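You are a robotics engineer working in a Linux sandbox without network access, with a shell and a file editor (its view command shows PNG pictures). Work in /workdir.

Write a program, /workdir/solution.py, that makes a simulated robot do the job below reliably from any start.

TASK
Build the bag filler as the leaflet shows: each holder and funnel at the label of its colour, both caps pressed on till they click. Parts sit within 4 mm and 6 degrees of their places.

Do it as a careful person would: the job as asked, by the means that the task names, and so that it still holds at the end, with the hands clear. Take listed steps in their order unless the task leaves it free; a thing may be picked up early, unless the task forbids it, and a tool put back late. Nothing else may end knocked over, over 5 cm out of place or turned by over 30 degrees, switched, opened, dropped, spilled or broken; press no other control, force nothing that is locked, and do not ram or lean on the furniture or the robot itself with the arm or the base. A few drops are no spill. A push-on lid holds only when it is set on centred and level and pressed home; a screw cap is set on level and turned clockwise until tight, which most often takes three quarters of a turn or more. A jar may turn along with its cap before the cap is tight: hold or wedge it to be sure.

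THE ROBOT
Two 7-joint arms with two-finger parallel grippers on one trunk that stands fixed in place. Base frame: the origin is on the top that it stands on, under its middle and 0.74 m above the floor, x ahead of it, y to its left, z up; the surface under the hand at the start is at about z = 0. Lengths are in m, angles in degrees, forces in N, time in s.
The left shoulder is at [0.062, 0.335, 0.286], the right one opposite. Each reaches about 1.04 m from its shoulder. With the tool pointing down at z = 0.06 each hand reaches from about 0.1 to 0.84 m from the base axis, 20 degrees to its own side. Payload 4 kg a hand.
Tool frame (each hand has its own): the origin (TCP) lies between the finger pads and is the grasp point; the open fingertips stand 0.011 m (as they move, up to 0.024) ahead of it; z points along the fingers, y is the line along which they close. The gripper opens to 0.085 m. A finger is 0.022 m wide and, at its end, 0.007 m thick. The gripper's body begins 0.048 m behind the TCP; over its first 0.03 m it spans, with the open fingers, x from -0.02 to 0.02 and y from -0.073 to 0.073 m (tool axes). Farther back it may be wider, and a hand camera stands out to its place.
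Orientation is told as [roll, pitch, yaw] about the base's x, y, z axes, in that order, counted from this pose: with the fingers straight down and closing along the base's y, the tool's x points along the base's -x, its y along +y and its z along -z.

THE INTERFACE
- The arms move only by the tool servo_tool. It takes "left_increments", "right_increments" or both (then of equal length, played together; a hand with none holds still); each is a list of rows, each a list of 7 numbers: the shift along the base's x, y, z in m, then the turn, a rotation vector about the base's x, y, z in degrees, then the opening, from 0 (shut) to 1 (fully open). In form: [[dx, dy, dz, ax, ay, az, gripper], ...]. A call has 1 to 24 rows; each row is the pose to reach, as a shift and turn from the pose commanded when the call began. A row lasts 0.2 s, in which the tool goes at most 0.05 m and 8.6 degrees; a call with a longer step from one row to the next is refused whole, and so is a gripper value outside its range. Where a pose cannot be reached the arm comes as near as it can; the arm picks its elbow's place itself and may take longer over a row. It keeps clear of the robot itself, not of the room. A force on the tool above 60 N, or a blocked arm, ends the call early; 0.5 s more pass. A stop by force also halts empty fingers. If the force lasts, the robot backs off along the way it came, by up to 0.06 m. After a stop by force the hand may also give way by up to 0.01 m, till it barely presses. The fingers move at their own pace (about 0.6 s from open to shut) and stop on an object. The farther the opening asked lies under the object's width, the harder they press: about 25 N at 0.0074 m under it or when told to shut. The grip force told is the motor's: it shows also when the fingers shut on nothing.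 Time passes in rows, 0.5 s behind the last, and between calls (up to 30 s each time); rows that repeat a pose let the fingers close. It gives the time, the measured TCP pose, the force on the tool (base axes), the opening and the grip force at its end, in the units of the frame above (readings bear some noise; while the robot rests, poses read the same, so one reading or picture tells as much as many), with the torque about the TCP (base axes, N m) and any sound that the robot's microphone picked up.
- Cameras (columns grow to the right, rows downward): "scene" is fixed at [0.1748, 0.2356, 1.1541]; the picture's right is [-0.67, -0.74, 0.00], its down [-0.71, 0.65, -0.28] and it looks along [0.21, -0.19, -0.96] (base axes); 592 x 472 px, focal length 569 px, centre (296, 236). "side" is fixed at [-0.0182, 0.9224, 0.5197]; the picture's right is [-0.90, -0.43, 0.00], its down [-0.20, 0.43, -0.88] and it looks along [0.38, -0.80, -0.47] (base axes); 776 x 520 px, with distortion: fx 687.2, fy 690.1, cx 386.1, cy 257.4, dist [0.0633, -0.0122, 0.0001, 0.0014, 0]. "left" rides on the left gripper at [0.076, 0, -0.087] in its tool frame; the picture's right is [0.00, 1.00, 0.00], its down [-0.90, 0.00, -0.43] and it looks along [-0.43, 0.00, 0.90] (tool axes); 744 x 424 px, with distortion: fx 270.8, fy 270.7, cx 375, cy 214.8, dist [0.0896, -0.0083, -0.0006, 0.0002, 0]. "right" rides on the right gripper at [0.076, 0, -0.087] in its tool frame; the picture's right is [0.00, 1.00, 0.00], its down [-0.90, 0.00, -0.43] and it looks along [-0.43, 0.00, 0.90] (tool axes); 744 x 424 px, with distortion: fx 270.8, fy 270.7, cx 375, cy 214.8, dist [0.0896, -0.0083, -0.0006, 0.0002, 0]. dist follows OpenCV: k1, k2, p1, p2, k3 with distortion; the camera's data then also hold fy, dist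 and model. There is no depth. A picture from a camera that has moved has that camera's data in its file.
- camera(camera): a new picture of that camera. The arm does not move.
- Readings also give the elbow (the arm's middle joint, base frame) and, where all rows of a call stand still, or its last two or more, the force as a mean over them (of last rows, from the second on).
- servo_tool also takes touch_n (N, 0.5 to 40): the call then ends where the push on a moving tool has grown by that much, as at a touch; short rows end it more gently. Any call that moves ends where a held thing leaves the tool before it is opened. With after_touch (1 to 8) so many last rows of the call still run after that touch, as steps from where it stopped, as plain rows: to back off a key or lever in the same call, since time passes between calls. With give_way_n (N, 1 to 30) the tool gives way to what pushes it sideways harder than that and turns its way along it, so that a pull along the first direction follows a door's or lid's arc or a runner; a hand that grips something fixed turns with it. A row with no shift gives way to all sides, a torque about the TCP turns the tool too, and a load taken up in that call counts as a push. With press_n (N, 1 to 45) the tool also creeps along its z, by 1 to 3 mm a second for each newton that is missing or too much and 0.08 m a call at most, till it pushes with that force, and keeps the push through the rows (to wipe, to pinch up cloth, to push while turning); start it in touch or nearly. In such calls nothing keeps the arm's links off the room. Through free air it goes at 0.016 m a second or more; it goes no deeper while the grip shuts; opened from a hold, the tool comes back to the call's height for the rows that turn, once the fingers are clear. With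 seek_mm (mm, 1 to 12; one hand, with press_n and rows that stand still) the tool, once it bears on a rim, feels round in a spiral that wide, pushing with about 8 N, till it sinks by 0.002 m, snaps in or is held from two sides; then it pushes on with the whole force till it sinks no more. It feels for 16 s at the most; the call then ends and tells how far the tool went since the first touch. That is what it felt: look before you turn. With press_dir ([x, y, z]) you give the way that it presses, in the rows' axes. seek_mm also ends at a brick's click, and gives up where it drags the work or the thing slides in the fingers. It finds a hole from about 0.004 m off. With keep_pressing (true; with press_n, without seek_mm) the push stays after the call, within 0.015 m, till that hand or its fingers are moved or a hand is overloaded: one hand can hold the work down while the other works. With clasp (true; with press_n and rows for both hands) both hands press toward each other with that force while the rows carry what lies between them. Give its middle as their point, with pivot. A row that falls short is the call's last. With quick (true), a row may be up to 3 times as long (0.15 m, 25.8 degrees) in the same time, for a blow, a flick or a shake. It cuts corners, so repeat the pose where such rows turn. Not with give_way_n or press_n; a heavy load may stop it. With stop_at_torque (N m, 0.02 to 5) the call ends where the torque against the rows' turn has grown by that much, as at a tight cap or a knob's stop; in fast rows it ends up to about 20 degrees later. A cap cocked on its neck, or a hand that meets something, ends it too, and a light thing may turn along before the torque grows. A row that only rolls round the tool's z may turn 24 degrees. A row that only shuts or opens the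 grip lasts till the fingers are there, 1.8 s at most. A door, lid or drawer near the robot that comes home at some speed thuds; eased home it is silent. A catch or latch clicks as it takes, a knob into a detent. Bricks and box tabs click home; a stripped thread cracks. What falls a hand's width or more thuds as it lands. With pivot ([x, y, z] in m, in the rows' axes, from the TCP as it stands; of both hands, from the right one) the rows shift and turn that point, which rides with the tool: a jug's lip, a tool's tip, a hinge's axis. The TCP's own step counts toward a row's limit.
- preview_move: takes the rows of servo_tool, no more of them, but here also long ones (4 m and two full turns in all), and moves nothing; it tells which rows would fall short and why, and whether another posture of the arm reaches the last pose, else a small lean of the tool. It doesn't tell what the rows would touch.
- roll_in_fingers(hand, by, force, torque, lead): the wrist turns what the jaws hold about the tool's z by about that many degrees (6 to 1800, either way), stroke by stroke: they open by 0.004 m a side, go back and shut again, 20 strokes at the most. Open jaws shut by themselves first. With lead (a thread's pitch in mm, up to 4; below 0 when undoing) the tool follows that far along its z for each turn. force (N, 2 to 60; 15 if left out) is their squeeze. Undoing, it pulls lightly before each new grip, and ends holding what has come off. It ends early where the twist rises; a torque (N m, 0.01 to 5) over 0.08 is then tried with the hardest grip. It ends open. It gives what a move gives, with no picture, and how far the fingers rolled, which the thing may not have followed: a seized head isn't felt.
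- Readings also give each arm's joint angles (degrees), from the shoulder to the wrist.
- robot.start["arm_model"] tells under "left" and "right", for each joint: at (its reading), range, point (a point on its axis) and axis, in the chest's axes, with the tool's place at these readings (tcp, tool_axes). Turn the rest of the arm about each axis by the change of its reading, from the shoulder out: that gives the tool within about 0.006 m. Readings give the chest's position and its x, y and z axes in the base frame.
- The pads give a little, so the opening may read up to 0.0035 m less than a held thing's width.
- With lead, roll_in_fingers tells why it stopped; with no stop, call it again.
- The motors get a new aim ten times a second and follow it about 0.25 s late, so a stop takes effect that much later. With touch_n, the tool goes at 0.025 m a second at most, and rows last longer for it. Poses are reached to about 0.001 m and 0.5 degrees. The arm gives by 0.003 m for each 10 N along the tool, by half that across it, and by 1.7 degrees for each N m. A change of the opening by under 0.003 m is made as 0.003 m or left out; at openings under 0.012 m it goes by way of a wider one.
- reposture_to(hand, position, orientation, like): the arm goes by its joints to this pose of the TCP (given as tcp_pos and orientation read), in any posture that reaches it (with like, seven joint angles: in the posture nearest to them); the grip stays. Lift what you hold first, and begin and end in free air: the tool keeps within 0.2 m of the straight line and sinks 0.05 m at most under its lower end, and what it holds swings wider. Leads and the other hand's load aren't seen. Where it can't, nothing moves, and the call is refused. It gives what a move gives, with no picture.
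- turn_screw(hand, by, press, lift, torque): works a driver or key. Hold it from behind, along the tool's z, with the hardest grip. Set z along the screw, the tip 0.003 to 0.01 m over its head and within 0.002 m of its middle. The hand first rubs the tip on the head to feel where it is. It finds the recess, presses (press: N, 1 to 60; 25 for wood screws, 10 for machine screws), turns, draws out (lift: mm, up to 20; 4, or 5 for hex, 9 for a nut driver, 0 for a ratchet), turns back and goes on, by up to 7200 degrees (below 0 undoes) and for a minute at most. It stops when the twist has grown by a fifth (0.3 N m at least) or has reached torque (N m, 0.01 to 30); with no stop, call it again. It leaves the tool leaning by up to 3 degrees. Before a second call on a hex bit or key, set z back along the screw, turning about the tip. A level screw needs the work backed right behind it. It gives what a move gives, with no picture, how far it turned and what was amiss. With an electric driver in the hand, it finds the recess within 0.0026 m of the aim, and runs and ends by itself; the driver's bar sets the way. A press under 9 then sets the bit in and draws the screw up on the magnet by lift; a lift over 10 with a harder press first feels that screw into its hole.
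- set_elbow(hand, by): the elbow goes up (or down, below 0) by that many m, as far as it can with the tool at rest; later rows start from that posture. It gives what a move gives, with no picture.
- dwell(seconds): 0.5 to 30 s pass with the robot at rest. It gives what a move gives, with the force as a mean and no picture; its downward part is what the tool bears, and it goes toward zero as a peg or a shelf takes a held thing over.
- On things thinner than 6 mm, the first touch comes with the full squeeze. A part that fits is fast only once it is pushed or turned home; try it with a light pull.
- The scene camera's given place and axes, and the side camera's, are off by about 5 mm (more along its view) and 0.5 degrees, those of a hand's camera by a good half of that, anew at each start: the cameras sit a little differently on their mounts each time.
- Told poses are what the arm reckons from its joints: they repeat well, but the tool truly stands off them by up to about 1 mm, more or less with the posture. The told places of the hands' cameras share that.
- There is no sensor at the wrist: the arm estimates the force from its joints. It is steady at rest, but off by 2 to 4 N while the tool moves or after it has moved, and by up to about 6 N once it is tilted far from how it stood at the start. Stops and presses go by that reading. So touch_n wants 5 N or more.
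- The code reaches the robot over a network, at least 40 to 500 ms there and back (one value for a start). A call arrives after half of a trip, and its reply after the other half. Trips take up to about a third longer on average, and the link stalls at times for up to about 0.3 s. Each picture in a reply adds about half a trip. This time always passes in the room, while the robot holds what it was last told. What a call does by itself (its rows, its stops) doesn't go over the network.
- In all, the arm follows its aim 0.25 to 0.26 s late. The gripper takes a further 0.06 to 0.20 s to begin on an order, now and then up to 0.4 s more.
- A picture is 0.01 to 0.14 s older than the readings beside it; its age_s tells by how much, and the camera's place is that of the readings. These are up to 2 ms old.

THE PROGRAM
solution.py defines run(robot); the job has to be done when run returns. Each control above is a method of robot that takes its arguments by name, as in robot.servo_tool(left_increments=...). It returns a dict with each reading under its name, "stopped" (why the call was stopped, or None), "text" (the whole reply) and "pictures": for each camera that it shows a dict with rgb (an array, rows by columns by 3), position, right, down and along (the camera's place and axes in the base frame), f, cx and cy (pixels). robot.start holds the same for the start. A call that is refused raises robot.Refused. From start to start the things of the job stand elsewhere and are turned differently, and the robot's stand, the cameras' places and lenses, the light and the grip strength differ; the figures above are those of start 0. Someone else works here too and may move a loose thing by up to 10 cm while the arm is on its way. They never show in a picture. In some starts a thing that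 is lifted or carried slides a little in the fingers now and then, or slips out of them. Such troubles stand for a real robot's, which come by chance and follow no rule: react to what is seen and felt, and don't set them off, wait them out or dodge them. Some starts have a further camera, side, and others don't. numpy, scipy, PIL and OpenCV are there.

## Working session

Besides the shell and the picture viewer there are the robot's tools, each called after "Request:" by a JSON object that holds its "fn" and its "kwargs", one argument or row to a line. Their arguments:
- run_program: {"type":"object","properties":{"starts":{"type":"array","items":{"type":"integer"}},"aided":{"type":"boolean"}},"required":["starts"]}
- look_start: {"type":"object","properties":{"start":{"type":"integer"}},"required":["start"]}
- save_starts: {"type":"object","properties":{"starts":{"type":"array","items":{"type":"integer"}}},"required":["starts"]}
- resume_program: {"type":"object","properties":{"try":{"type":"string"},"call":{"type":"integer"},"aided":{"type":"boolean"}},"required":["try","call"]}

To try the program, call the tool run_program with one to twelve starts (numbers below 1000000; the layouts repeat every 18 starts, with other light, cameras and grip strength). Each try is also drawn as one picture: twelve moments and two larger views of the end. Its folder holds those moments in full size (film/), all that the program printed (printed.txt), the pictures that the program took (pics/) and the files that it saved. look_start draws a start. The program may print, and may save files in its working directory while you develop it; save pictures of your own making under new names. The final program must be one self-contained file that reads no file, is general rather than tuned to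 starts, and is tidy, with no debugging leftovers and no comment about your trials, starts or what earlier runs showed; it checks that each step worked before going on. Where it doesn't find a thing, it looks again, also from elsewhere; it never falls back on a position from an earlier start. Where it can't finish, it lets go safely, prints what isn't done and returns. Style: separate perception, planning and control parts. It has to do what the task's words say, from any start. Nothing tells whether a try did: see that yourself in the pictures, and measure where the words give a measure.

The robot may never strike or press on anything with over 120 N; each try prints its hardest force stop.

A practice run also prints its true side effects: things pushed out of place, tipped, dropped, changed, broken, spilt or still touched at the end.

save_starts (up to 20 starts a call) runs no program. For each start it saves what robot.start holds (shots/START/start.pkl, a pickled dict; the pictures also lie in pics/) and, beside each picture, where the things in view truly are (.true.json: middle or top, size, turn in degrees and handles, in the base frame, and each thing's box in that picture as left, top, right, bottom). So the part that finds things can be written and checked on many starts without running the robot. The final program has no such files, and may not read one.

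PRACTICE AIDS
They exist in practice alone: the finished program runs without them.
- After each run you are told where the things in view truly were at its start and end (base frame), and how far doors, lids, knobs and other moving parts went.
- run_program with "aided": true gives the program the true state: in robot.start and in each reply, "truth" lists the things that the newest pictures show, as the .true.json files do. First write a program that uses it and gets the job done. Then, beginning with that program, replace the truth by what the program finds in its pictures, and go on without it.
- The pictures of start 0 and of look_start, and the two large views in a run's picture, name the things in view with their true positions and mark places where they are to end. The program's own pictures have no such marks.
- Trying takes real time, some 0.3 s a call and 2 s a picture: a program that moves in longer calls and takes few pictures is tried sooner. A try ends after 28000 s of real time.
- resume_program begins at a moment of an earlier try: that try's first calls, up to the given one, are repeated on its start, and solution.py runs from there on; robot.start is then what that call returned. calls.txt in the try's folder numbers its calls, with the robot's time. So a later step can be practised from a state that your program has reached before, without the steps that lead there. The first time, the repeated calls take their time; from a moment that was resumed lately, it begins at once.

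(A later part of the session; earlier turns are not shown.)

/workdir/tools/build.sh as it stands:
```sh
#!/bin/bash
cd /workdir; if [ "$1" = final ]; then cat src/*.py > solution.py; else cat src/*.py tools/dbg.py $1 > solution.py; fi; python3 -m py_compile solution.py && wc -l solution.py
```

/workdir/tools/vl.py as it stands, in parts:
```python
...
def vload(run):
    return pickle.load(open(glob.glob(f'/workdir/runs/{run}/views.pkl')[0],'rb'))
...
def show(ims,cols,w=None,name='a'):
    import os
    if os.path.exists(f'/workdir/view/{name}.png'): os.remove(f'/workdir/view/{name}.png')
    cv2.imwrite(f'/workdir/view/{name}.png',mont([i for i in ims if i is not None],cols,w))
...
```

Request:
{"fn": "resume_program", "kwargs": {
  "try": "032_start65",
  "call": 260,
  "aided": true
}}

```text
start 65: the program ran to its end; ended at 1538 s after 452 calls; force stops 0; side effects: none; picture: runs/034_start65/film.png
truly, at the start (base frame, m): filler base middle [0.362, 0.049, 0.013], turned -93.0 degrees; upright middle [0.379, 0.496, 0.078], turned -83.0 degrees; upright middle [0.389, 0.422, 0.078], turned -83.0 degrees; funnel deck middle [0.333, 0.309, 0.021], turned 7.0 degrees; red bag holder middle [0.24, -0.368, 0.034], turned -90.0 degrees; red funnel middle [0.445, -0.28, 0.05], turned -90.0 degrees; stopper middle [0.378, -0.386, 0.047], turned -131.0 degrees; yellow bag holder middle [0.2, -0.166, 0.034], turned 35.0 degrees; yellow funnel middle [0.496, -0.372, 0.05], turned 3.0 degrees; stopper middle [0.124, -0.385, 0.013], turned -85.0 degrees; green bag holder middle [0.207, -0.287, 0.034], turned -5.0 degrees; green funnel middle [0.324, -0.244, 0.05], turned -41.0 degrees; stopper middle [0.292, -0.368, 0.047], turned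 135.0 degrees; locking cap middle [0.31, 0.524, 0.018], turned 10.0 degrees; locking cap middle [0.224, 0.458, 0.018], turned -143.0 degrees; filler leaflet middle [0.62, 0.05, 0.133], turned -90.0 degrees
truly, at the end (base frame, m): filler base middle [0.424, 0.047, 0.013], turned -69.0 degrees; upright middle [0.473, -0.082, 0.076], turned -70.0 degrees; upright middle [0.376, 0.176, 0.076], turned -69.0 degrees; funnel deck middle [0.425, 0.047, 0.129], turned 111.0 degrees; red bag holder middle [0.397, 0.121, 0.044], turned -69.0 degrees; red funnel middle [0.397, 0.122, 0.132], turned 35.0 degrees; stopper middle [0.454, -0.027, 0.16], turned -79.0 degrees; yellow bag holder middle [0.425, 0.048, 0.044], turned 111.0 degrees; yellow funnel middle [0.425, 0.048, 0.132], turned 50.0 degrees; stopper middle [0.397, 0.121, 0.16], turned 117.0 degrees; green bag holder middle [0.453, -0.028, 0.044], turned 111.0 degrees; green funnel middle [0.454, -0.028, 0.132], turned -20.0 degrees; stopper middle [0.425, 0.048, 0.16], turned -159.0 degrees; locking cap middle [0.473, -0.082, 0.144], turned -64.0 degrees; locking cap middle [0.376, 0.176, 0.144], turned 150.0 degrees; funnel board middle [0.35, -0.28, 0.012], turned -90.0 degrees
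Setback: resumed.
Setback: the funnel has slipped out of the right hand.
The bag filler is built.
calls 452 views 91 cpu 160 real 511 MB 223
```

```bash
cd /workdir; grep -n -E "SETBACK|REVISE|IDENT|PLAN|NOTICE|followed base" runs/034_start65/log.txt | head -24 | cut -c1-220; sed -n 1,62p runs/034_start65/log.txt | cut -c1-150
```

```text
3:SETBACK resumed
12:      followed base 0.14 moved [3.0, -3.1, -0.0] 0.0 err[-57.8, -0.9, 1.2] tilt 0.1/0 dyaw -24.7
14:REVISE 3 views cpu 16 gone [] new [('deck', [0.353, 0.048, 0.058], 0.78, 'err[0.7, 0.2, 0.8] tilt 20.0/20 dyaw 0.3', True)] missing []
25:IDENT deck True 4 views [0.353 0.048 0.058] sup 0.79 err[0.5, 0.1, 0.9] tilt 20.0/20 dyaw 0.4 cpu 0
26:REVISE 7 views cpu 1 gone [] new [] missing []
27:PLAN call 20  deck [0.353 0.048 0.058] -> deck right grip 0 tilts 20/0 cpu 0 MB 218 real 44
48:      followed base 0.75 moved [-0.1, -0.2, 0.0] 0.1 err[0.8, -0.2, 1.0] tilt 0.1/0 dyaw -0.4
99:REVISE 4 views cpu 1 gone [] new [] missing []
101:PLAN call 80 black cap [0.224 0.458 0.018] -> first cap left grip 1 tilts 15/15 cpu 0 MB 218 real 97
130:      followed base 0.74 moved [-0.1, 0.3, 0.0] 0.1 err[0.7, 0.3, 1.2] tilt 0.1/0 dyaw -0.3
134:      followed base 0.73 moved [0.2, 0.2, 0.2] 0.0 err[0.9, 0.5, 1.3] tilt 0.1/0 dyaw -0.3
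150:PLAN call 120 black cap [0.31  0.523 0.018] -> second cap left grip 0 tilts 0/0 cpu 0 MB 218 real 129
175:      followed base 0.68 moved [-0.1, -0.1, 0.0] 0.1 err[0.8, 0.4, 1.3] tilt 0.1/0 dyaw -0.4
179:      followed base 0.7 moved [0.0, 0.2, -0.0] 0.1 err[0.8, 0.6, 1.3] tilt 0.1/0 dyaw -0.3
210:REVISE 4 views cpu 1 gone [] new [] missing []
213:PLAN call 171 green funnel [ 0.325 -0.244  0.05 ] -> green funnel right grip 0 tilts 0/0 cpu 1 MB 218 real 177
233:      followed base 0.78 moved [0.2, -0.2, 0.1] 0.1 err[1.1, -0.1, 1.5] tilt 0.2/0 dyaw -0.3
237:      followed base 0.78 moved [-0.1, 0.0, 0.0] 0.0 err[1.0, -0.1, 1.5] tilt 0.2/0 dyaw -0.4
246:PLAN call 195 red funnel [ 0.445 -0.28   0.05 ] -> red funnel right grip 0 tilts 0/0 cpu 1 MB 218 real 206
258:SETBACK the funnel has slipped out of the right hand
266:REVISE 3 views cpu 2 gone [] new [('funnel', [0.473, -0.32, 0.031], 0.7, 'err[0.5, 0.4, 0.1] tilt 76.9/77', False)] missing []
276:IDENT funnel True 4 views [ 0.473 -0.319  0.031] sup 0.70 err[0.3, 0.6, 0.2] tilt 76.8/77 cpu 2
278:REVISE 7 views cpu 1 gone [] new [] missing []
279:PLAN call 219 yellow funnel [ 0.497 -0.372  0.05 ] -> yellow funnel right grip 0 tilts 0/0 cpu 0 MB 223 real 232
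   1 LOOK l view 0 __init__
   2 LOOK r view 1 __init__
SETBACK resumed
   3 servo l 4  t566 [377.7, 60.5, 232.3] F [-0.6, -1.1, -1.4] w 58.4  
   4 servo l 24  t572 [373.2, 50.1, 231.9] F [0.6, 2.0, 0.1] w 58.4  
   5 servo l 3  t573 [373.1, 49.3, 231.0] F [-1.1, 1.1, 1.3] w 58.4  
   6 LOOK l view 2 views_from
   7 servo l 14  t577 [386.4, 52.6, 231.0] F [-2.1, 1.7, 2.2] w 58.4  
   8 LOOK l view 3 views_from
   9 servo l 14  t581 [420.7, 89.4, 225.9] F [-1.5, -1.1, 1.6] w 58.4  
   10 LOOK l view 4 views_from
      followed base 0.14 moved [3.0, -3.1, -0.0] 0.0 err[-57.8, -0.9, 1.2] tilt 0.1/0 dyaw -24.7
REVIEW deck 6.5/19 sup 0.19 err[68.6, 1.3, 67.7] tilt 19.2/20 dyaw 74.8
REVISE 3 views cpu 16 gone [] new [('deck', [0.353, 0.048, 0.058], 0.78, 'err[0.7, 0.2, 0.8] tilt 20.0/20 dyaw 0.3', True)] missing []
   11 servo l 24  t603 [378.2, 53.6, 138.8] F [0.0, 2.2, 2.7] w 58.4  
   12 servo l 4  t604 [374.5, 50.8, 130.0] F [-1.6, 2.7, 4.6] w 58.4  
   13 LOOK l view 5 views_from
   14 servo l 24  t610 [359.4, 65.8, 126.1] F [0.0, 1.4, 1.1] w 58.4  
   15 servo l 22  t615 [352.5, 69.3, 129.6] F [-1.9, 0.5, -2.1] w 58.4  
   16 LOOK l view 6 views_from
   17 servo l 17  t619 [331.6, 48.3, 129.7] F [-1.5, 2.2, 1.0] w 58.4  
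   18 LOOK l view 7 views_from
   19 servo l 16  t623 [350.9, 27.0, 130.0] F [-2.8, 1.3, 4.2] w 58.4  
   20 LOOK l view 8 views_from
IDENT deck True 4 views [0.353 0.048 0.058] sup 0.79 err[0.5, 0.1, 0.9] tilt 20.0/20 dyaw 0.4 cpu 0
REVISE 7 views cpu 1 gone [] new [] missing []
PLAN call 20  deck [0.353 0.048 0.058] -> deck right grip 0 tilts 20/0 cpu 0 MB 218 real 44
   21 servo l 20  t630 [162.7, 506.3, 269.9] F [-0.2, 0.9, 2.4] w 58.4  
   22 servo r 16  t634 [326.7, 38.4, 134.0] F [-1.2, 1.7, 0.1] w 71.9  
   23 servo r 2  t635 [326.7, 38.1, 134.0] F [-1.2, 1.5, 0.0] w 77.9  
   24 LOOK r view 9 take
      followed deck 0.81 moved [0.1, -0.1, 0.1] 0.1 err[0.7, 0.0, 1.0] tilt 19.9/20 dyaw 0.3
   25 servo r 2  t637 [326.7, 38.1, 134.0] F [-1.2, 1.5, 0.0] w 77.9  
   26 servo r 16 {'touch_n': 6.0} t640 [349.0, 46.7, 67.8] F [0.5, -1.2, 1.6] w 77.9  
   27 LOOK r view 10 _grasp
      followed deck 0.89 moved [-0.0, -0.1, 0.0] 0.0 err[0.6, -0.1, 1.0] tilt 19.9/20 dyaw 0.3
   28 servo r 2  t643 [349.2, 46.4, 67.9] F [-0.4, -0.2, 1.3] w 58.1  
   29 servo r 4 {'touch_n': 12.0} t645 [349.1, 46.5, 80.2] F [1.4, -0.6, 0.4] w 58.1  
   30 servo r 3  t646 [349.5, 46.2, 108.2] F [0.2, 1.2, -0.9] w 58.1  
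      lowered mean z 162 -> 142 47 71
   31 servo r 6  t649 [420.7, 25.3, 125.5] F [0.0, 1.6, -0.7] w 58.1  
   32 repos r 0  t650 [420.8, 26.3, 125.3] F [0.5, 0.3, -0.4] w 58.1  
   33 servo r 7  t652 [442.8, 32.0, 179.4] F [-0.6, -1.1, 1.0] w 58.1  
   34 repos r 0  t654 [442.7, 32.0, 178.9] F [-0.3, 2.3, 0.1] w 58.1  
   35 servo r 8  t656 [490.6, 71.8, 189.9] F [0.6, 0.5, -1.1] w 58.1  
   36 LOOK r view 11 _lined_up
      inhand deck 0.87 moved [0.0, -0.1, 0.0] 0.0 err[0.6, -0.1, 0.3] tilt 0.2/0 dyaw -0.5
      followed base 0.75 moved [-0.1, -0.2, 0.0] 0.1 err[0.8, -0.2, 1.0] tilt 0.1/0 dyaw -0.4
      lowered mean z 188 -> 187 20 20
   37 servo r 5  t660 [434.2, 69.4, 190.5] F [-0.3, 2.4, -0.8] w 58.1  
   38 repos r 0  t663 [434.6, 69.9, 190.1] F [-1.2, 1.9, -0.7] w 58.1  
   39 servo r 2  t664 [426.2, 55.6, 189.8] F [-0.3, 2.1, -0.4] w 58.1  
   40 repos r 0  t665 [426.6, 55.9, 190.3] F [0.8, 3.0, -1.6] w 58.1  
   41 servo r 2  t666 [424.9, 47.1, 189.9] F [1.3, 3.5, -0.5] w 58.1  
   42 LOOK r view 12 _lined_up
      inhand deck 0.87 moved [0.2, 0.1, -0.1] 0.1 err[-0.0, 0.3, 1.2] tilt 0.2/0 dyaw -0.3
   43 servo r 3  t669 [424.7, 46.9, 167.1] F [-1.0, 2.0, 2.2] w 58.1  
   44 LOOK r view 13 _lined_up
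      inhand deck 0.88 moved [0.4, -0.2, 0.2] 0.0 err[0.9, -0.2, 0.7] tilt 0.2/0 dyaw -0.3
   45 servo r 2  t671 [424.8, 47.0, 167.3] F [-1.0, 2.0, 2.3] w 58.1  
   46 servo r 20 {'touch_n': 6.0} t675 [424.7, 47.7, 140.5] F [0.2, 1.7, 1.0] w 58.1 TOUCH 
   47 servo r 2  t676 [424.8, 47.6, 140.4] F [0.3, 1.9, 0.9] w 77.9  
```

```bash
cd /workdir; export OMP_NUM_THREADS=1; cat > tools/t_b.py <<'E'
from vl import *
E=vload('034_start65')
for k in range(5):
    print(k,[(t['name'],t['centre'],t['yaw']) for t in E[k]['truth'] if t['name'] in('filler base','funnel deck')])
show([np.ascontiguousarray(cv2.imdecode(E[k]['pic']['rgb'],1)[:,:,::-1]) for k in (0,2,3,4)],2)
E
cd tools; python3 t_b.py
```

```text
0 [('filler base', [0.424, 0.047, 0.013], -69.0), ('funnel deck', [0.38, 0.061, 0.14], 32.0)]
1 [('filler base', [0.424, 0.047, 0.013], -69.0), ('funnel deck', [0.38, 0.061, 0.14], 32.0)]
2 [('filler base', [0.424, 0.047, 0.013], -69.0), ('funnel deck', [0.352, 0.048, 0.057], 35.0)]
3 [('filler base', [0.424, 0.047, 0.013], -69.0), ('funnel deck', [0.352, 0.048, 0.057], 35.0)]
4 [('filler base', [0.424, 0.047, 0.013], -69.0), ('funnel deck', [0.352, 0.048, 0.057], 35.0)]
```

View /workdir/view/a.png

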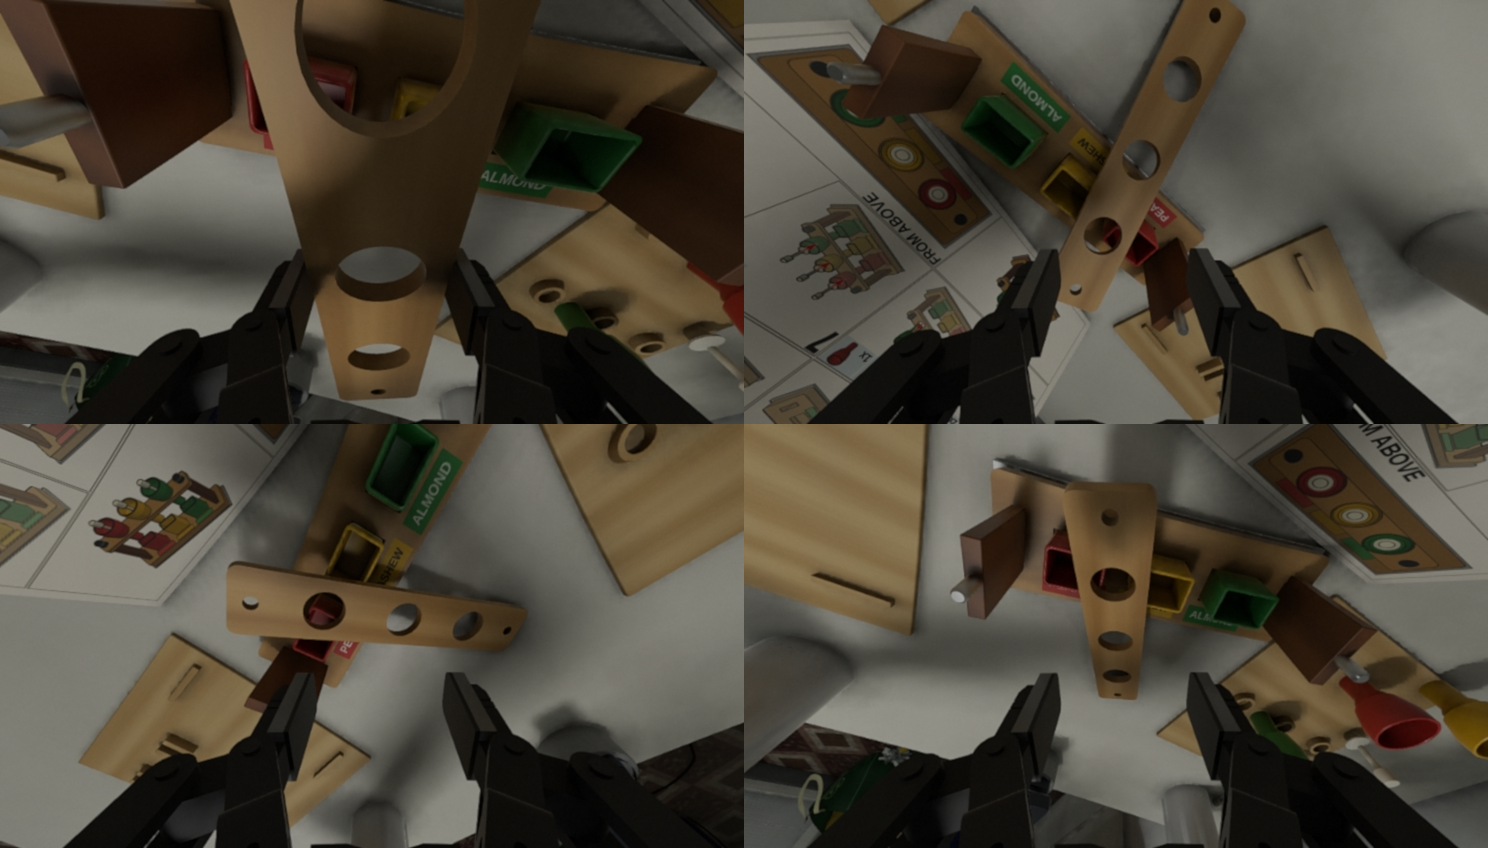

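```bash
cd /workdir; (echo "DECK_P=1.0;SALT=5"; cat tools/drop.py) > /tmp/x.py; tools/build.sh /tmp/x.py
```

```text
2885 solution.py
```

Request:
{"fn": "run_program", "kwargs": {
  "starts": [52,54,56,57],
  "aided": true
}}

```text
start 52: the program ran to its end; ended at 1971 s after 860 calls; force stops 0; side effects: none; picture: runs/035_start52/film.png
truly, at the start (base frame, m): filler base middle [0.357, 0.148, 0.013], turned -121.0 degrees; upright middle [0.402, 0.579, 0.078], turned -91.0 degrees; upright middle [0.401, 0.504, 0.078], turned -91.0 degrees; funnel deck middle [0.329, 0.4, 0.021], turned -1.0 degrees; red bag holder middle [0.258, -0.274, 0.034], turned -92.0 degrees; red funnel middle [0.357, -0.208, 0.05], turned 89.0 degrees; stopper middle [0.182, -0.321, 0.047], turned 63.0 degrees; yellow bag holder middle [0.247, -0.082, 0.034], turned -93.0 degrees; yellow funnel middle [0.437, -0.303, 0.05], turned 58.0 degrees; stopper middle [0.28, -0.188, 0.047], turned -135.0 degrees; green bag holder middle [0.208, -0.152, 0.034], turned 83.0 degrees; green funnel middle [0.426, -0.102, 0.05], turned -88.0 degrees; stopper middle [0.36, -0.11, 0.047], turned 34.0 degrees; locking cap middle [0.259, 0.614, 0.018], turned 76.0 degrees; locking cap middle [0.325, 0.462, 0.018], turned -167.0 degrees; filler leaflet middle [0.62, 0.15, 0.133], turned -90.0 degrees
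truly, at the end (base frame, m): filler base middle [0.357, 0.148, 0.013], turned -121.0 degrees; upright middle [0.286, 0.029, 0.076], turned -121.0 degrees; upright middle [0.428, 0.266, 0.076], turned -121.0 degrees; funnel deck middle [0.357, 0.147, 0.129], turned -121.0 degrees; red bag holder middle [0.399, 0.216, 0.044], turned -121.0 degrees; red funnel middle [0.398, 0.215, 0.132], turned 132.0 degrees; stopper middle [0.397, 0.216, 0.16], turned -131.0 degrees; yellow bag holder middle [0.357, 0.147, 0.044], turned -121.0 degrees; yellow funnel middle [0.357, 0.148, 0.132], turned 108.0 degrees; stopper middle [0.357, 0.148, 0.16], turned -103.0 degrees; green bag holder middle [0.316, 0.079, 0.044], turned 59.0 degrees; green funnel middle [0.316, 0.079, 0.132], turned -155.0 degrees; stopper middle [0.316, 0.079, 0.16], turned 25.0 degrees; locking cap middle [0.285, 0.03, 0.145], turned -19.0 degrees; locking cap middle [0.428, 0.266, 0.145], turned 148.0 degrees; filler frame board middle [0.33, 0.485, 0.011], turned -91.0 degrees
Setback: the holder has slipped out of the right hand.
Setback: the holder has slipped out of the right hand.
Setback: the deck has slipped out of the left hand.
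Setback: the funnel has slipped out of the right hand.
Setback: the funnel has slipped out of the right hand.
The bag filler is built.
calls 860 views 184 cpu 411 real 1292 MB 354

start 54: the program ran to its end; ended at 2633 s after 1036 calls; force stops 0; side effects: none; picture: runs/035_start54/film.png
truly, at the start (base frame, m): filler base middle [0.311, 0.022, 0.013], turned -154.0 degrees; upright middle [0.429, 0.523, 0.078], turned -87.0 degrees; upright middle [0.433, 0.448, 0.078], turned -87.0 degrees; funnel deck middle [0.369, 0.339, 0.021], turned 3.0 degrees; red bag holder middle [0.178, -0.361, 0.032], turned 162.0 degrees; red funnel middle [0.445, -0.28, 0.05], turned -90.0 degrees; stopper middle [0.371, -0.22, 0.047], turned 149.0 degrees; yellow bag holder middle [0.268, -0.153, 0.034], turned 94.0 degrees; yellow funnel middle [0.474, -0.411, 0.05], turned -32.0 degrees; stopper middle [0.377, -0.401, 0.047], turned 105.0 degrees; green bag holder middle [0.177, -0.281, 0.032], turned -143.0 degrees; green funnel middle [0.46, -0.147, 0.05], turned -177.0 degrees; stopper middle [0.292, -0.382, 0.047], turned 25.0 degrees; locking cap middle [0.181, 0.417, 0.01], turned -152.0 degrees; locking cap middle [0.325, 0.446, 0.018], turned 8.0 degrees; filler leaflet middle [0.62, 0.05, 0.133], turned -90.0 degrees
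truly, at the end (base frame, m): filler base middle [0.311, 0.022, 0.013], turned -154.0 degrees; upright middle [0.436, 0.081, 0.076], turned -155.0 degrees; upright middle [0.187, -0.038, 0.076], turned -154.0 degrees; funnel deck middle [0.312, 0.022, 0.129], turned 26.0 degrees; red bag holder middle [0.383, 0.057, 0.044], turned 26.0 degrees; red funnel middle [0.445, -0.28, 0.05], turned -90.0 degrees; stopper middle [0.371, -0.22, 0.047], turned 149.0 degrees; yellow bag holder middle [0.311, 0.021, 0.044], turned -154.0 degrees; yellow funnel middle [0.474, -0.411, 0.05], turned -32.0 degrees; stopper middle [0.377, -0.401, 0.047], turned 105.0 degrees; green bag holder middle [0.239, -0.013, 0.044], turned -155.0 degrees; green funnel middle [0.46, -0.147, 0.05], turned -177.0 degrees; stopper middle [0.292, -0.382, 0.047], turned 25.0 degrees; locking cap middle [0.081, -0.014, 0.011], turned 142.0 degrees; locking cap middle [0.436, 0.081, 0.145], turned -56.0 degrees; funnel board middle [0.35, -0.28, 0.012], turned -90.0 degrees
Setback: the holder has slipped out of the right hand.
Setback: the upright has slipped out of the left hand.
Setback: the upright has slipped out of the left hand.
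Setback: the deck has slipped out of the left hand.
Setback: the cap has slipped out of the left hand.
Setback: the cap has slipped out of the left hand.
Setback: the cap has slipped out of the right hand.
Setback: the place for the second cap is not where it was.
Setback: the cap has slipped out of the right hand.
Setback: no way was found to bring the second cap to its place.
Setback: no way was found to bring the second cap to its place.
Setback: no way was found to bring the second cap to its place.
Setback: no way was found to bring the second cap to its place.
Setback: no way was found to bring the second cap to its place.
Setback: no way was found to bring the second cap to its place.
Setback: no way was found to bring the second cap to its place.
Setback: no way was found to bring the second cap to its place.
Setback: no way was found to bring the second cap to its place.
Setback: no way was found to bring the second cap to its place.
Giving up: there have been too many setbacks in a row.
Not in place: second cap, red funnel, yellow funnel, green funnel, stopper of the red funnel, stopper of the yellow funnel, stopper of the green funnel.
calls 1036 views 261 cpu 546 real 1623 MB 432

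start 56: the program ran to its end; ended at 1998 s after 932 calls; force stops 0; side effects: none; picture: runs/035_start56/film.png
truly, at the start (base frame, m): filler base middle [0.309, 0.108, 0.013], turned -95.0 degrees; upright middle [0.37, 0.525, 0.078], turned -90.0 degrees; upright middle [0.37, 0.45, 0.078], turned -90.0 degrees; funnel deck middle [0.3, 0.345, 0.021], turned 0.0 degrees; red bag holder middle [0.227, -0.323, 0.034], turned 171.0 degrees; red funnel middle [0.395, -0.23, 0.05], turned -90.0 degrees; stopper middle [0.231, -0.108, 0.047], turned -157.0 degrees; yellow bag holder middle [0.153, -0.125, 0.034], turned -45.0 degrees; yellow funnel middle [0.42, -0.347, 0.05], turned 96.0 degrees; stopper middle [0.529, -0.209, 0.013], turned 126.0 degrees; green bag holder middle [0.172, -0.247, 0.034], turned -161.0 degrees; green funnel middle [0.395, -0.142, 0.05], turned -90.0 degrees; stopper middle [0.308, -0.305, 0.047], turned 157.0 degrees; locking cap middle [0.189, 0.576, 0.013], turned 84.0 degrees; locking cap middle [0.32, 0.491, 0.018], turned 97.0 degrees; funnel board middle [0.3, -0.23, 0.012], turned -90.0 degrees
truly, at the end (base frame, m): filler base middle [0.309, 0.108, 0.013], turned -95.0 degrees; upright middle [0.321, 0.245, 0.076], turned -95.0 degrees; upright middle [0.26, 0.658, 0.006], turned 179.0 degrees; funnel deck middle [0.3, 0.346, 0.021], turned 0.0 degrees; red bag holder middle [0.316, 0.188, 0.044], turned -95.0 degrees; red funnel middle [0.395, -0.23, 0.05], turned -90.0 degrees; stopper middle [0.231, -0.108, 0.047], turned -157.0 degrees; yellow bag holder middle [0.309, 0.108, 0.044], turned -95.0 degrees; yellow funnel middle [0.42, -0.347, 0.05], turned 96.0 degrees; stopper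 middle [0.529, -0.209, 0.013], turned 126.0 degrees; green bag holder middle [0.302, 0.028, 0.044], turned 85.0 degrees; green funnel middle [0.395, -0.142, 0.05], turned -90.0 degrees; stopper middle [0.308, -0.305, 0.047], turned 157.0 degrees; locking cap middle [0.188, 0.576, 0.013], turned 84.0 degrees; locking cap middle [0.32, 0.491, 0.018], turned 97.0 degrees; filler frame board middle [0.3, 0.43, 0.011], turned -90.0 degrees
Setback: the left arm has met something.
Setback: the upright has slipped out of the left hand.
Setback: the left arm found no way.
Setback: the left arm found no way.
Setback: the left arm found no way.
Setback: the left arm found no way.
Setback: the left arm found no way.
Setback: the left arm found no way.
Setback: the left arm found no way.
Setback: the left arm found no way.
Setback: the left arm found no way.
Setback: the left arm found no way.
Setback: the left arm found no way.
Setback: the left arm found no way.
Setback: the left arm found no way.
Setback: the left arm found no way.
Giving up: there have been too many setbacks in a row.
Not in place: second upright, deck, first cap, second cap, red funnel, yellow funnel, green funnel, stopper of the red funnel, stopper of the yellow funnel, stopper of the green funnel.
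calls 932 views 240 cpu 550 real 1405 MB 381

start 57: the program ran to its end; ended at 2372 s after 1022 calls; force stops 0; side effects: none; picture: runs/035_start57/film.png
truly, at the start (base frame, m): filler base middle [0.288, 0.03, 0.013], turned -172.0 degrees; upright middle [0.377, 0.477, 0.078], turned -85.0 degrees; upright middle [0.384, 0.403, 0.078], turned -85.0 degrees; funnel deck middle [0.324, 0.292, 0.021], turned 5.0 degrees; red bag holder middle [0.191, -0.335, 0.034], turned 23.0 degrees; red funnel middle [0.486, -0.236, 0.05], turned -126.0 degrees; stopper middle [0.272, -0.152, 0.047], turned -3.0 degrees; yellow bag holder middle [0.212, -0.167, 0.034], turned -86.0 degrees; yellow funnel middle [0.48, -0.34, 0.05], turned -12.0 degrees; stopper middle [0.405, -0.319, 0.047], turned -114.0 degrees; green bag holder middle [0.231, -0.24, 0.034], turned 76.0 degrees; green funnel middle [0.368, -0.153, 0.05], turned 108.0 degrees; stopper middle [0.218, -0.464, 0.013], turned 37.0 degrees; locking cap middle [0.208, 0.491, 0.018], turned -160.0 degrees; locking cap middle [0.19, 0.406, 0.018], turned -13.0 degrees; filler leaflet middle [0.612, 0.086, 0.133], turned -89.0 degrees
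truly, at the end (base frame, m): filler base middle [0.288, 0.03, 0.013], turned -172.0 degrees; upright middle [0.151, 0.01, 0.076], turned -171.0 degrees; upright middle [0.424, 0.05, 0.076], turned -172.0 degrees; funnel deck middle [0.288, 0.029, 0.129], turned 8.0 degrees; red bag holder middle [0.367, 0.042, 0.044], turned 8.0 degrees; red funnel middle [0.368, 0.042, 0.132], turned -37.0 degrees; stopper middle [0.289, 0.03, 0.16], turned -11.0 degrees; yellow bag holder middle [0.287, 0.03, 0.044], turned -171.0 degrees; yellow funnel middle [0.289, 0.03, 0.132], turned 34.0 degrees; stopper middle [0.368, 0.042, 0.16], turned -57.0 degrees; green bag holder middle [0.208, 0.017, 0.044], turned -172.0 degrees; green funnel middle [0.209, 0.019, 0.132], turned 149.0 degrees; stopper middle [0.209, 0.019, 0.16], turned -114.0 degrees; locking cap middle [0.424, 0.05, 0.144], turned 134.0 degrees; locking cap middle [0.151, 0.01, 0.145], turned 116.0 degrees; funnel board middle [0.327, -0.248, 0.012], turned -86.0 degrees
Setback: the holder has slipped out of the left hand.
Setback: the holder has slipped out of the right hand.
Setback: the upright has slipped out of the left hand.
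Setback: the deck has slipped out of the left hand.
Setback: the cap has slipped out of the left hand.
Setback: the funnel has slipped out of the right hand.
Setback: the funnel is not as it was seen before.
Setback: the funnel has slipped out of the right hand.
Setback: the stopper has slipped out of the right hand.
Setback: the stopper has slipped out of the right hand.
The bag filler is built.
calls 1022 views 224 cpu 576 real 1618 MB 337
```

```bash
cd /workdir; grep -n -E "SETBACK|IDENT|PLAN|DROPPED|TIGHT|SWUNG|REFUSED" runs/035_start56/log.txt | sed -n 1,40p | cut -c1-210
```

```text
98:PLAN call 95 yellow holder [ 0.153 -0.125  0.034] -> yellow holder left grip 0 tilts 0/0 cpu 0 MB 351 real 240
137:PLAN call 125 green holder [ 0.172 -0.247  0.034] -> green holder left grip 0 tilts 15/15 cpu 1 MB 351 real 277
166:PLAN call 145 red holder [ 0.228 -0.323  0.034] -> red holder right grip 0 tilts 15/15 cpu 1 MB 351 real 300
179:SWUNG 44 mm right [-130.7, -31.7, -104.4, 132.2, -30.5, 59.0, 39.4] pred [-137.0, -25.0, -115.0, 132.0, -24.0, 54.0, 30.0] from [-67.3, -28.1, -41.6, 127.7, -18.5, 69.3, 25.9]
247:PLAN call 212 brown upright [0.37  0.45  0.078] -> first upright left grip 0 tilts 0/0 cpu 0 MB 351 real 359
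269:DROPPED upright [321.3, 246.4, 179.1]
276:SETBACK the left arm has met something
287:SETBACK the left arm has met something
319:SWUNG 43 mm left [-152.4, -73.8, -74.9, 130.2, -74.7, 97.9, -42.3] pred [-154.0, -80.0, -70.0, 130.0, -75.0, 106.0, -40.0] from [-153.6, -68.3, -79.0, 119.1, -60.3, 96.7, 33.1]
321:IDENT upright True 4 views [0.364 0.382 0.031] sup 0.67 err[-0.2, 0.2, -0.5] tilt 86.1/87 dyaw -0.8 cpu 81
323:PLAN call 269 brown upright [0.369 0.525 0.078] -> first upright left grip 0 tilts 0/0 cpu 0 MB 351 real 630
353:PLAN call 290 brown upright [0.364 0.382 0.031] -> [0.26  0.656 0.07 ] left grip 10 tilts 26/60 cpu 3 MB 351 real 661
370:DROPPED upright [421.0, 467.8, 231.9]
372:SETBACK the upright has slipped out of the left hand
380:SWUNG 48 mm left [-167.3, -58.2, -83.8, 101.1, -58.6, 99.3, -5.9] pred [-169.0, -66.0, -76.0, 101.0, -63.0, 108.0, -1.0] from [-161.0, -60.8, -87.0, 90.1, -52.8, 98.7, 52.7]
393:IDENT upright True 4 views [0.5   0.425 0.011] sup 0.76 err[-0.7, 0.8, -0.3] tilt 94.6/94 dyaw -2.4 cpu 3
395:PLAN call 322 brown upright [0.5   0.425 0.011] -> [0.26  0.656 0.006] left grip 3 tilts 5/0 cpu 10 MB 351 real 803
431:IDENT upright True 4 views [0.26  0.656 0.006] sup 0.79 err[-1.0, 0.3, 0.1] tilt 90.3/90 dyaw -4.9 cpu 2
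433:PLAN call 352 brown upright [0.26  0.656 0.006] -> second upright left grip 5 tilts 30/60 cpu 1 MB 351 real 837
446:SETBACK the left arm found no way
467:IDENT upright True 4 views [0.259 0.656 0.006] sup 0.80 err[-0.6, 0.4, 0.2] tilt 90.3/90 dyaw 18.7 cpu 2
469:PLAN call 379 brown upright [0.259 0.656 0.006] -> second upright left grip 5 tilts 30/60 cpu 1 MB 351 real 863
484:SETBACK the left arm found no way
505:IDENT upright True 4 views [0.26  0.657 0.006] sup 0.78 err[-0.9, -0.2, 0.1] tilt 90.2/90 dyaw 18.6 cpu 2
507:PLAN call 408 brown upright [0.26  0.657 0.006] -> second upright left grip 5 tilts 30/60 cpu 1 MB 351 real 891
524:SETBACK the left arm found no way
599:IDENT upright True 4 views [0.26  0.656 0.006] sup 0.78 err[-0.8, 0.4, 0.2] tilt 90.4/90 dyaw -3.4 cpu 3
601:PLAN call 491 brown upright [0.26  0.656 0.006] -> second upright left grip 9 tilts 30/60 cpu 1 MB 351 real 968
614:SETBACK the left arm found no way
635:IDENT upright True 4 views [0.26  0.657 0.006] sup 0.79 err[-0.2, -0.3, 0.1] tilt 90.3/90 dyaw 13.6 cpu 2
637:PLAN call 518 brown upright [0.26  0.657 0.006] -> second upright left grip 5 tilts 30/60 cpu 1 MB 351 real 994
650:SETBACK the left arm found no way
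671:IDENT upright True 4 views [0.26  0.656 0.006] sup 0.79 err[-1.2, 0.3, 0.1] tilt 90.2/90 dyaw 36.0 cpu 2
673:PLAN call 545 brown upright [0.26  0.656 0.006] -> second upright left grip 5 tilts 30/60 cpu 1 MB 351 real 1020
686:SETBACK the left arm found no way
707:IDENT upright True 4 views [0.26  0.656 0.006] sup 0.79 err[-1.0, -0.0, 0.2] tilt 90.3/90 dyaw -25.5 cpu 3
709:PLAN call 572 brown upright [0.26  0.656 0.006] -> second upright left grip 9 tilts 30/60 cpu 1 MB 351 real 1049
722:SETBACK the left arm found no way
821:IDENT upright True 4 views [0.26  0.656 0.006] sup 0.79 err[-1.4, 0.1, 0.0] tilt 90.1/90 dyaw 48.7 cpu 2
823:PLAN call 675 brown upright [0.26  0.656 0.006] -> second upright left grip 5 tilts 30/60 cpu 1 MB 362 real 1147
```

```bash
cd /workdir; grep -n -E "SETBACK|IDENT|PLAN|DROPPED|TIGHT|SWUNG|REFUSED" runs/035_start54/log.txt | sed -n 18,60p | cut -c1-210
```

```text
402:DROPPED upright [338.6, 566.3, 70.5]
404:SETBACK the upright has slipped out of the left hand
423:IDENT upright True 4 views [0.341 0.571 0.012] sup 0.67 err[0.4, -0.4, -0.6] tilt 84.7/85 dyaw 2.8 cpu 4
425:PLAN call 347 brown upright [0.341 0.571 0.012] -> second upright left grip 4 tilts 25/60 cpu 1 MB 312 real 634
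448:SWUNG 38 mm left [45.3, 44.9, 19.4, 105.2, -55.2, 88.8, 160.7] pred [53.0, 47.0, 32.0, 105.0, -59.0, 96.0, 165.0] from [58.6, 32.9, 63.9, 124.4, -31.2, 73.1, 147.9]
483:PLAN call 392  deck [0.371 0.339 0.021] -> deck left grip 0 tilts 0/0 cpu 0 MB 312 real 681
506:DROPPED deck [388.2, 230.0, 103.3]
508:SETBACK the deck has slipped out of the left hand
538:IDENT deck True 4 views [0.386 0.231 0.01 ] sup 0.69 err[0.7, -0.1, -0.2] tilt 3.5/3 dyaw 0.2 cpu 1
540:PLAN call 439  deck [0.386 0.231 0.01 ] -> deck right grip 1 tilts 3/0 cpu 0 MB 312 real 781
593:PLAN call 480 black cap [0.326 0.446 0.018] -> first cap left grip 0 tilts 0/0 cpu 0 MB 312 real 832
634:PLAN call 512 black cap [0.183 0.418 0.01 ] -> second cap left grip 2 tilts 30/30 cpu 2 MB 312 real 865
653:DROPPED cap [192.5, 352.8, 76.4]
655:SETBACK the cap has slipped out of the left hand
667:PLAN call 538 black cap [0.182 0.394 0.01 ] -> second cap left grip 2 tilts 30/30 cpu 2 MB 312 real 890
682:SETBACK the cap has slipped out of the left hand
683:SWUNG 38 mm left [130.6, -36.5, 95.7, 137.0, 48.4, 60.2, -68.5] pred [123.0, -33.0, 85.0, 137.0, 44.0, 61.0, -66.0] from [119.1, -58.1, 109.7, 136.7, 49.9, 69.9, -52.7]
705:IDENT cap True 4 views [0.211 0.146 0.012] sup 0.60 err[1.1, -0.1, 0.9] tilt 86.4/86 cpu 4
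707:PLAN call 569 black cap [0.211 0.146 0.012] -> second cap right grip 4 tilts 30/60 cpu 1 MB 312 real 928
730:DROPPED cap [228.8, 95.3, 79.4]
732:SETBACK the cap has slipped out of the right hand
762:IDENT cap True 4 views [0.162 0.083 0.012] sup 0.56 err[0.9, -0.8, 0.9] tilt 85.9/86 cpu 6
764:PLAN call 616 black cap [0.162 0.083 0.012] -> second cap left grip 2 tilts 27/60 cpu 1 MB 312 real 982
791:SETBACK the place for the second cap is not where it was
884:IDENT cap True 4 views [0.163 0.081 0.012] sup 0.54 err[0.5, -0.9, 1.0] tilt 85.7/86 cpu 7
886:PLAN call 721 black cap [0.163 0.081 0.012] -> second cap right grip 0 tilts 26/60 cpu 1 MB 389 real 1108
907:SETBACK the cap has slipped out of the right hand
938:TIGHT link gap 1 left [18.2, 40.0, -61.5, 141.4, 70.4, 23.2, -8.6] from [-11.0, 55.8, -97.3, 135.4, 57.0, 59.5, 26.6]
939:SWUNG 65 mm left [18.2, 40.0, -61.5, 141.4, 70.4, 23.2, -8.6] pred [13.0, 51.0, -75.0, 142.0, 79.0, 38.0, -19.0] from [-11.0, 55.8, -97.3, 135.4, 57.0, 59.5, 26.6]
950:IDENT cap True 4 views [0.093 0.018 0.011] sup 0.63 err[0.2, -1.4, 0.4] tilt 89.5/86 cpu 3
952:PLAN call 776 SHOVE cap [0.093 0.018 0.011] right tilt 40 [14.2, -53.1] cpu 5
989:SWUNG 86 mm right [31.3, 74.1, -111.0, 123.2, 64.7, 97.9, 51.4] pred [38.0, 86.0, -123.0, 124.0, 67.0, 114.0, 43.0] from [29.5, 71.3, -110.7, 126.8, 62.7, 94.4, -34.6]
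991:IDENT cap True 4 views [ 0.082 -0.014  0.012] sup 0.69 err[0.7, -0.1, 0.6] tilt 88.3/86 cpu 5
993:SETBACK no way was found to bring the second cap to its place
995:SWUNG 55 mm right [31.6, 74.2, -89.5, 91.4, 46.6, 98.2, 57.8] pred [33.0, 82.0, -99.0, 92.0, 53.0, 106.0, 50.0] from [31.3, 74.1, -111.0, 123.2, 64.7, 97.9, 51.4]
1012:IDENT cap True 4 views [ 0.082 -0.015  0.012] sup 0.71 err[0.5, -0.5, 0.6] tilt 87.9/86 cpu 2
1014:SETBACK no way was found to bring the second cap to its place
1026:IDENT cap True 4 views [ 0.082 -0.015  0.012] sup 0.66 err[0.5, -0.6, 0.7] tilt 87.2/86 cpu 3
1028:SETBACK no way was found to bring the second cap to its place
1050:SWUNG 51 mm right [-102.5, -62.7, -72.8, 102.0, -59.2, 99.2, -93.5] pred [-105.0, -70.0, -65.0, 102.0, -64.0, 109.0, -88.0] from [-121.7, -62.5, -66.6, 111.6, -55.4, 98.8, -62.9]
1053:SWUNG 42 mm right [-96.5, -58.3, -84.3, 77.4, -59.6, 101.4, -126.5] pred [-98.0, -65.0, -74.0, 77.0, -67.0, 109.0, -122.0] from [-102.5, -62.7, -72.8, 102.0, -59.2, 99.2, -93.5]
1099:IDENT cap False 4 views [0.211 0.017 0.14 ] sup 0.00 err[129.6, 30.5, 129.0] tilt 70.3/86 cpu 3
1119:IDENT cap True 4 views [ 0.081 -0.015  0.012] sup 0.68 err[0.5, -0.6, 0.8] tilt 86.9/86 cpu 3
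```

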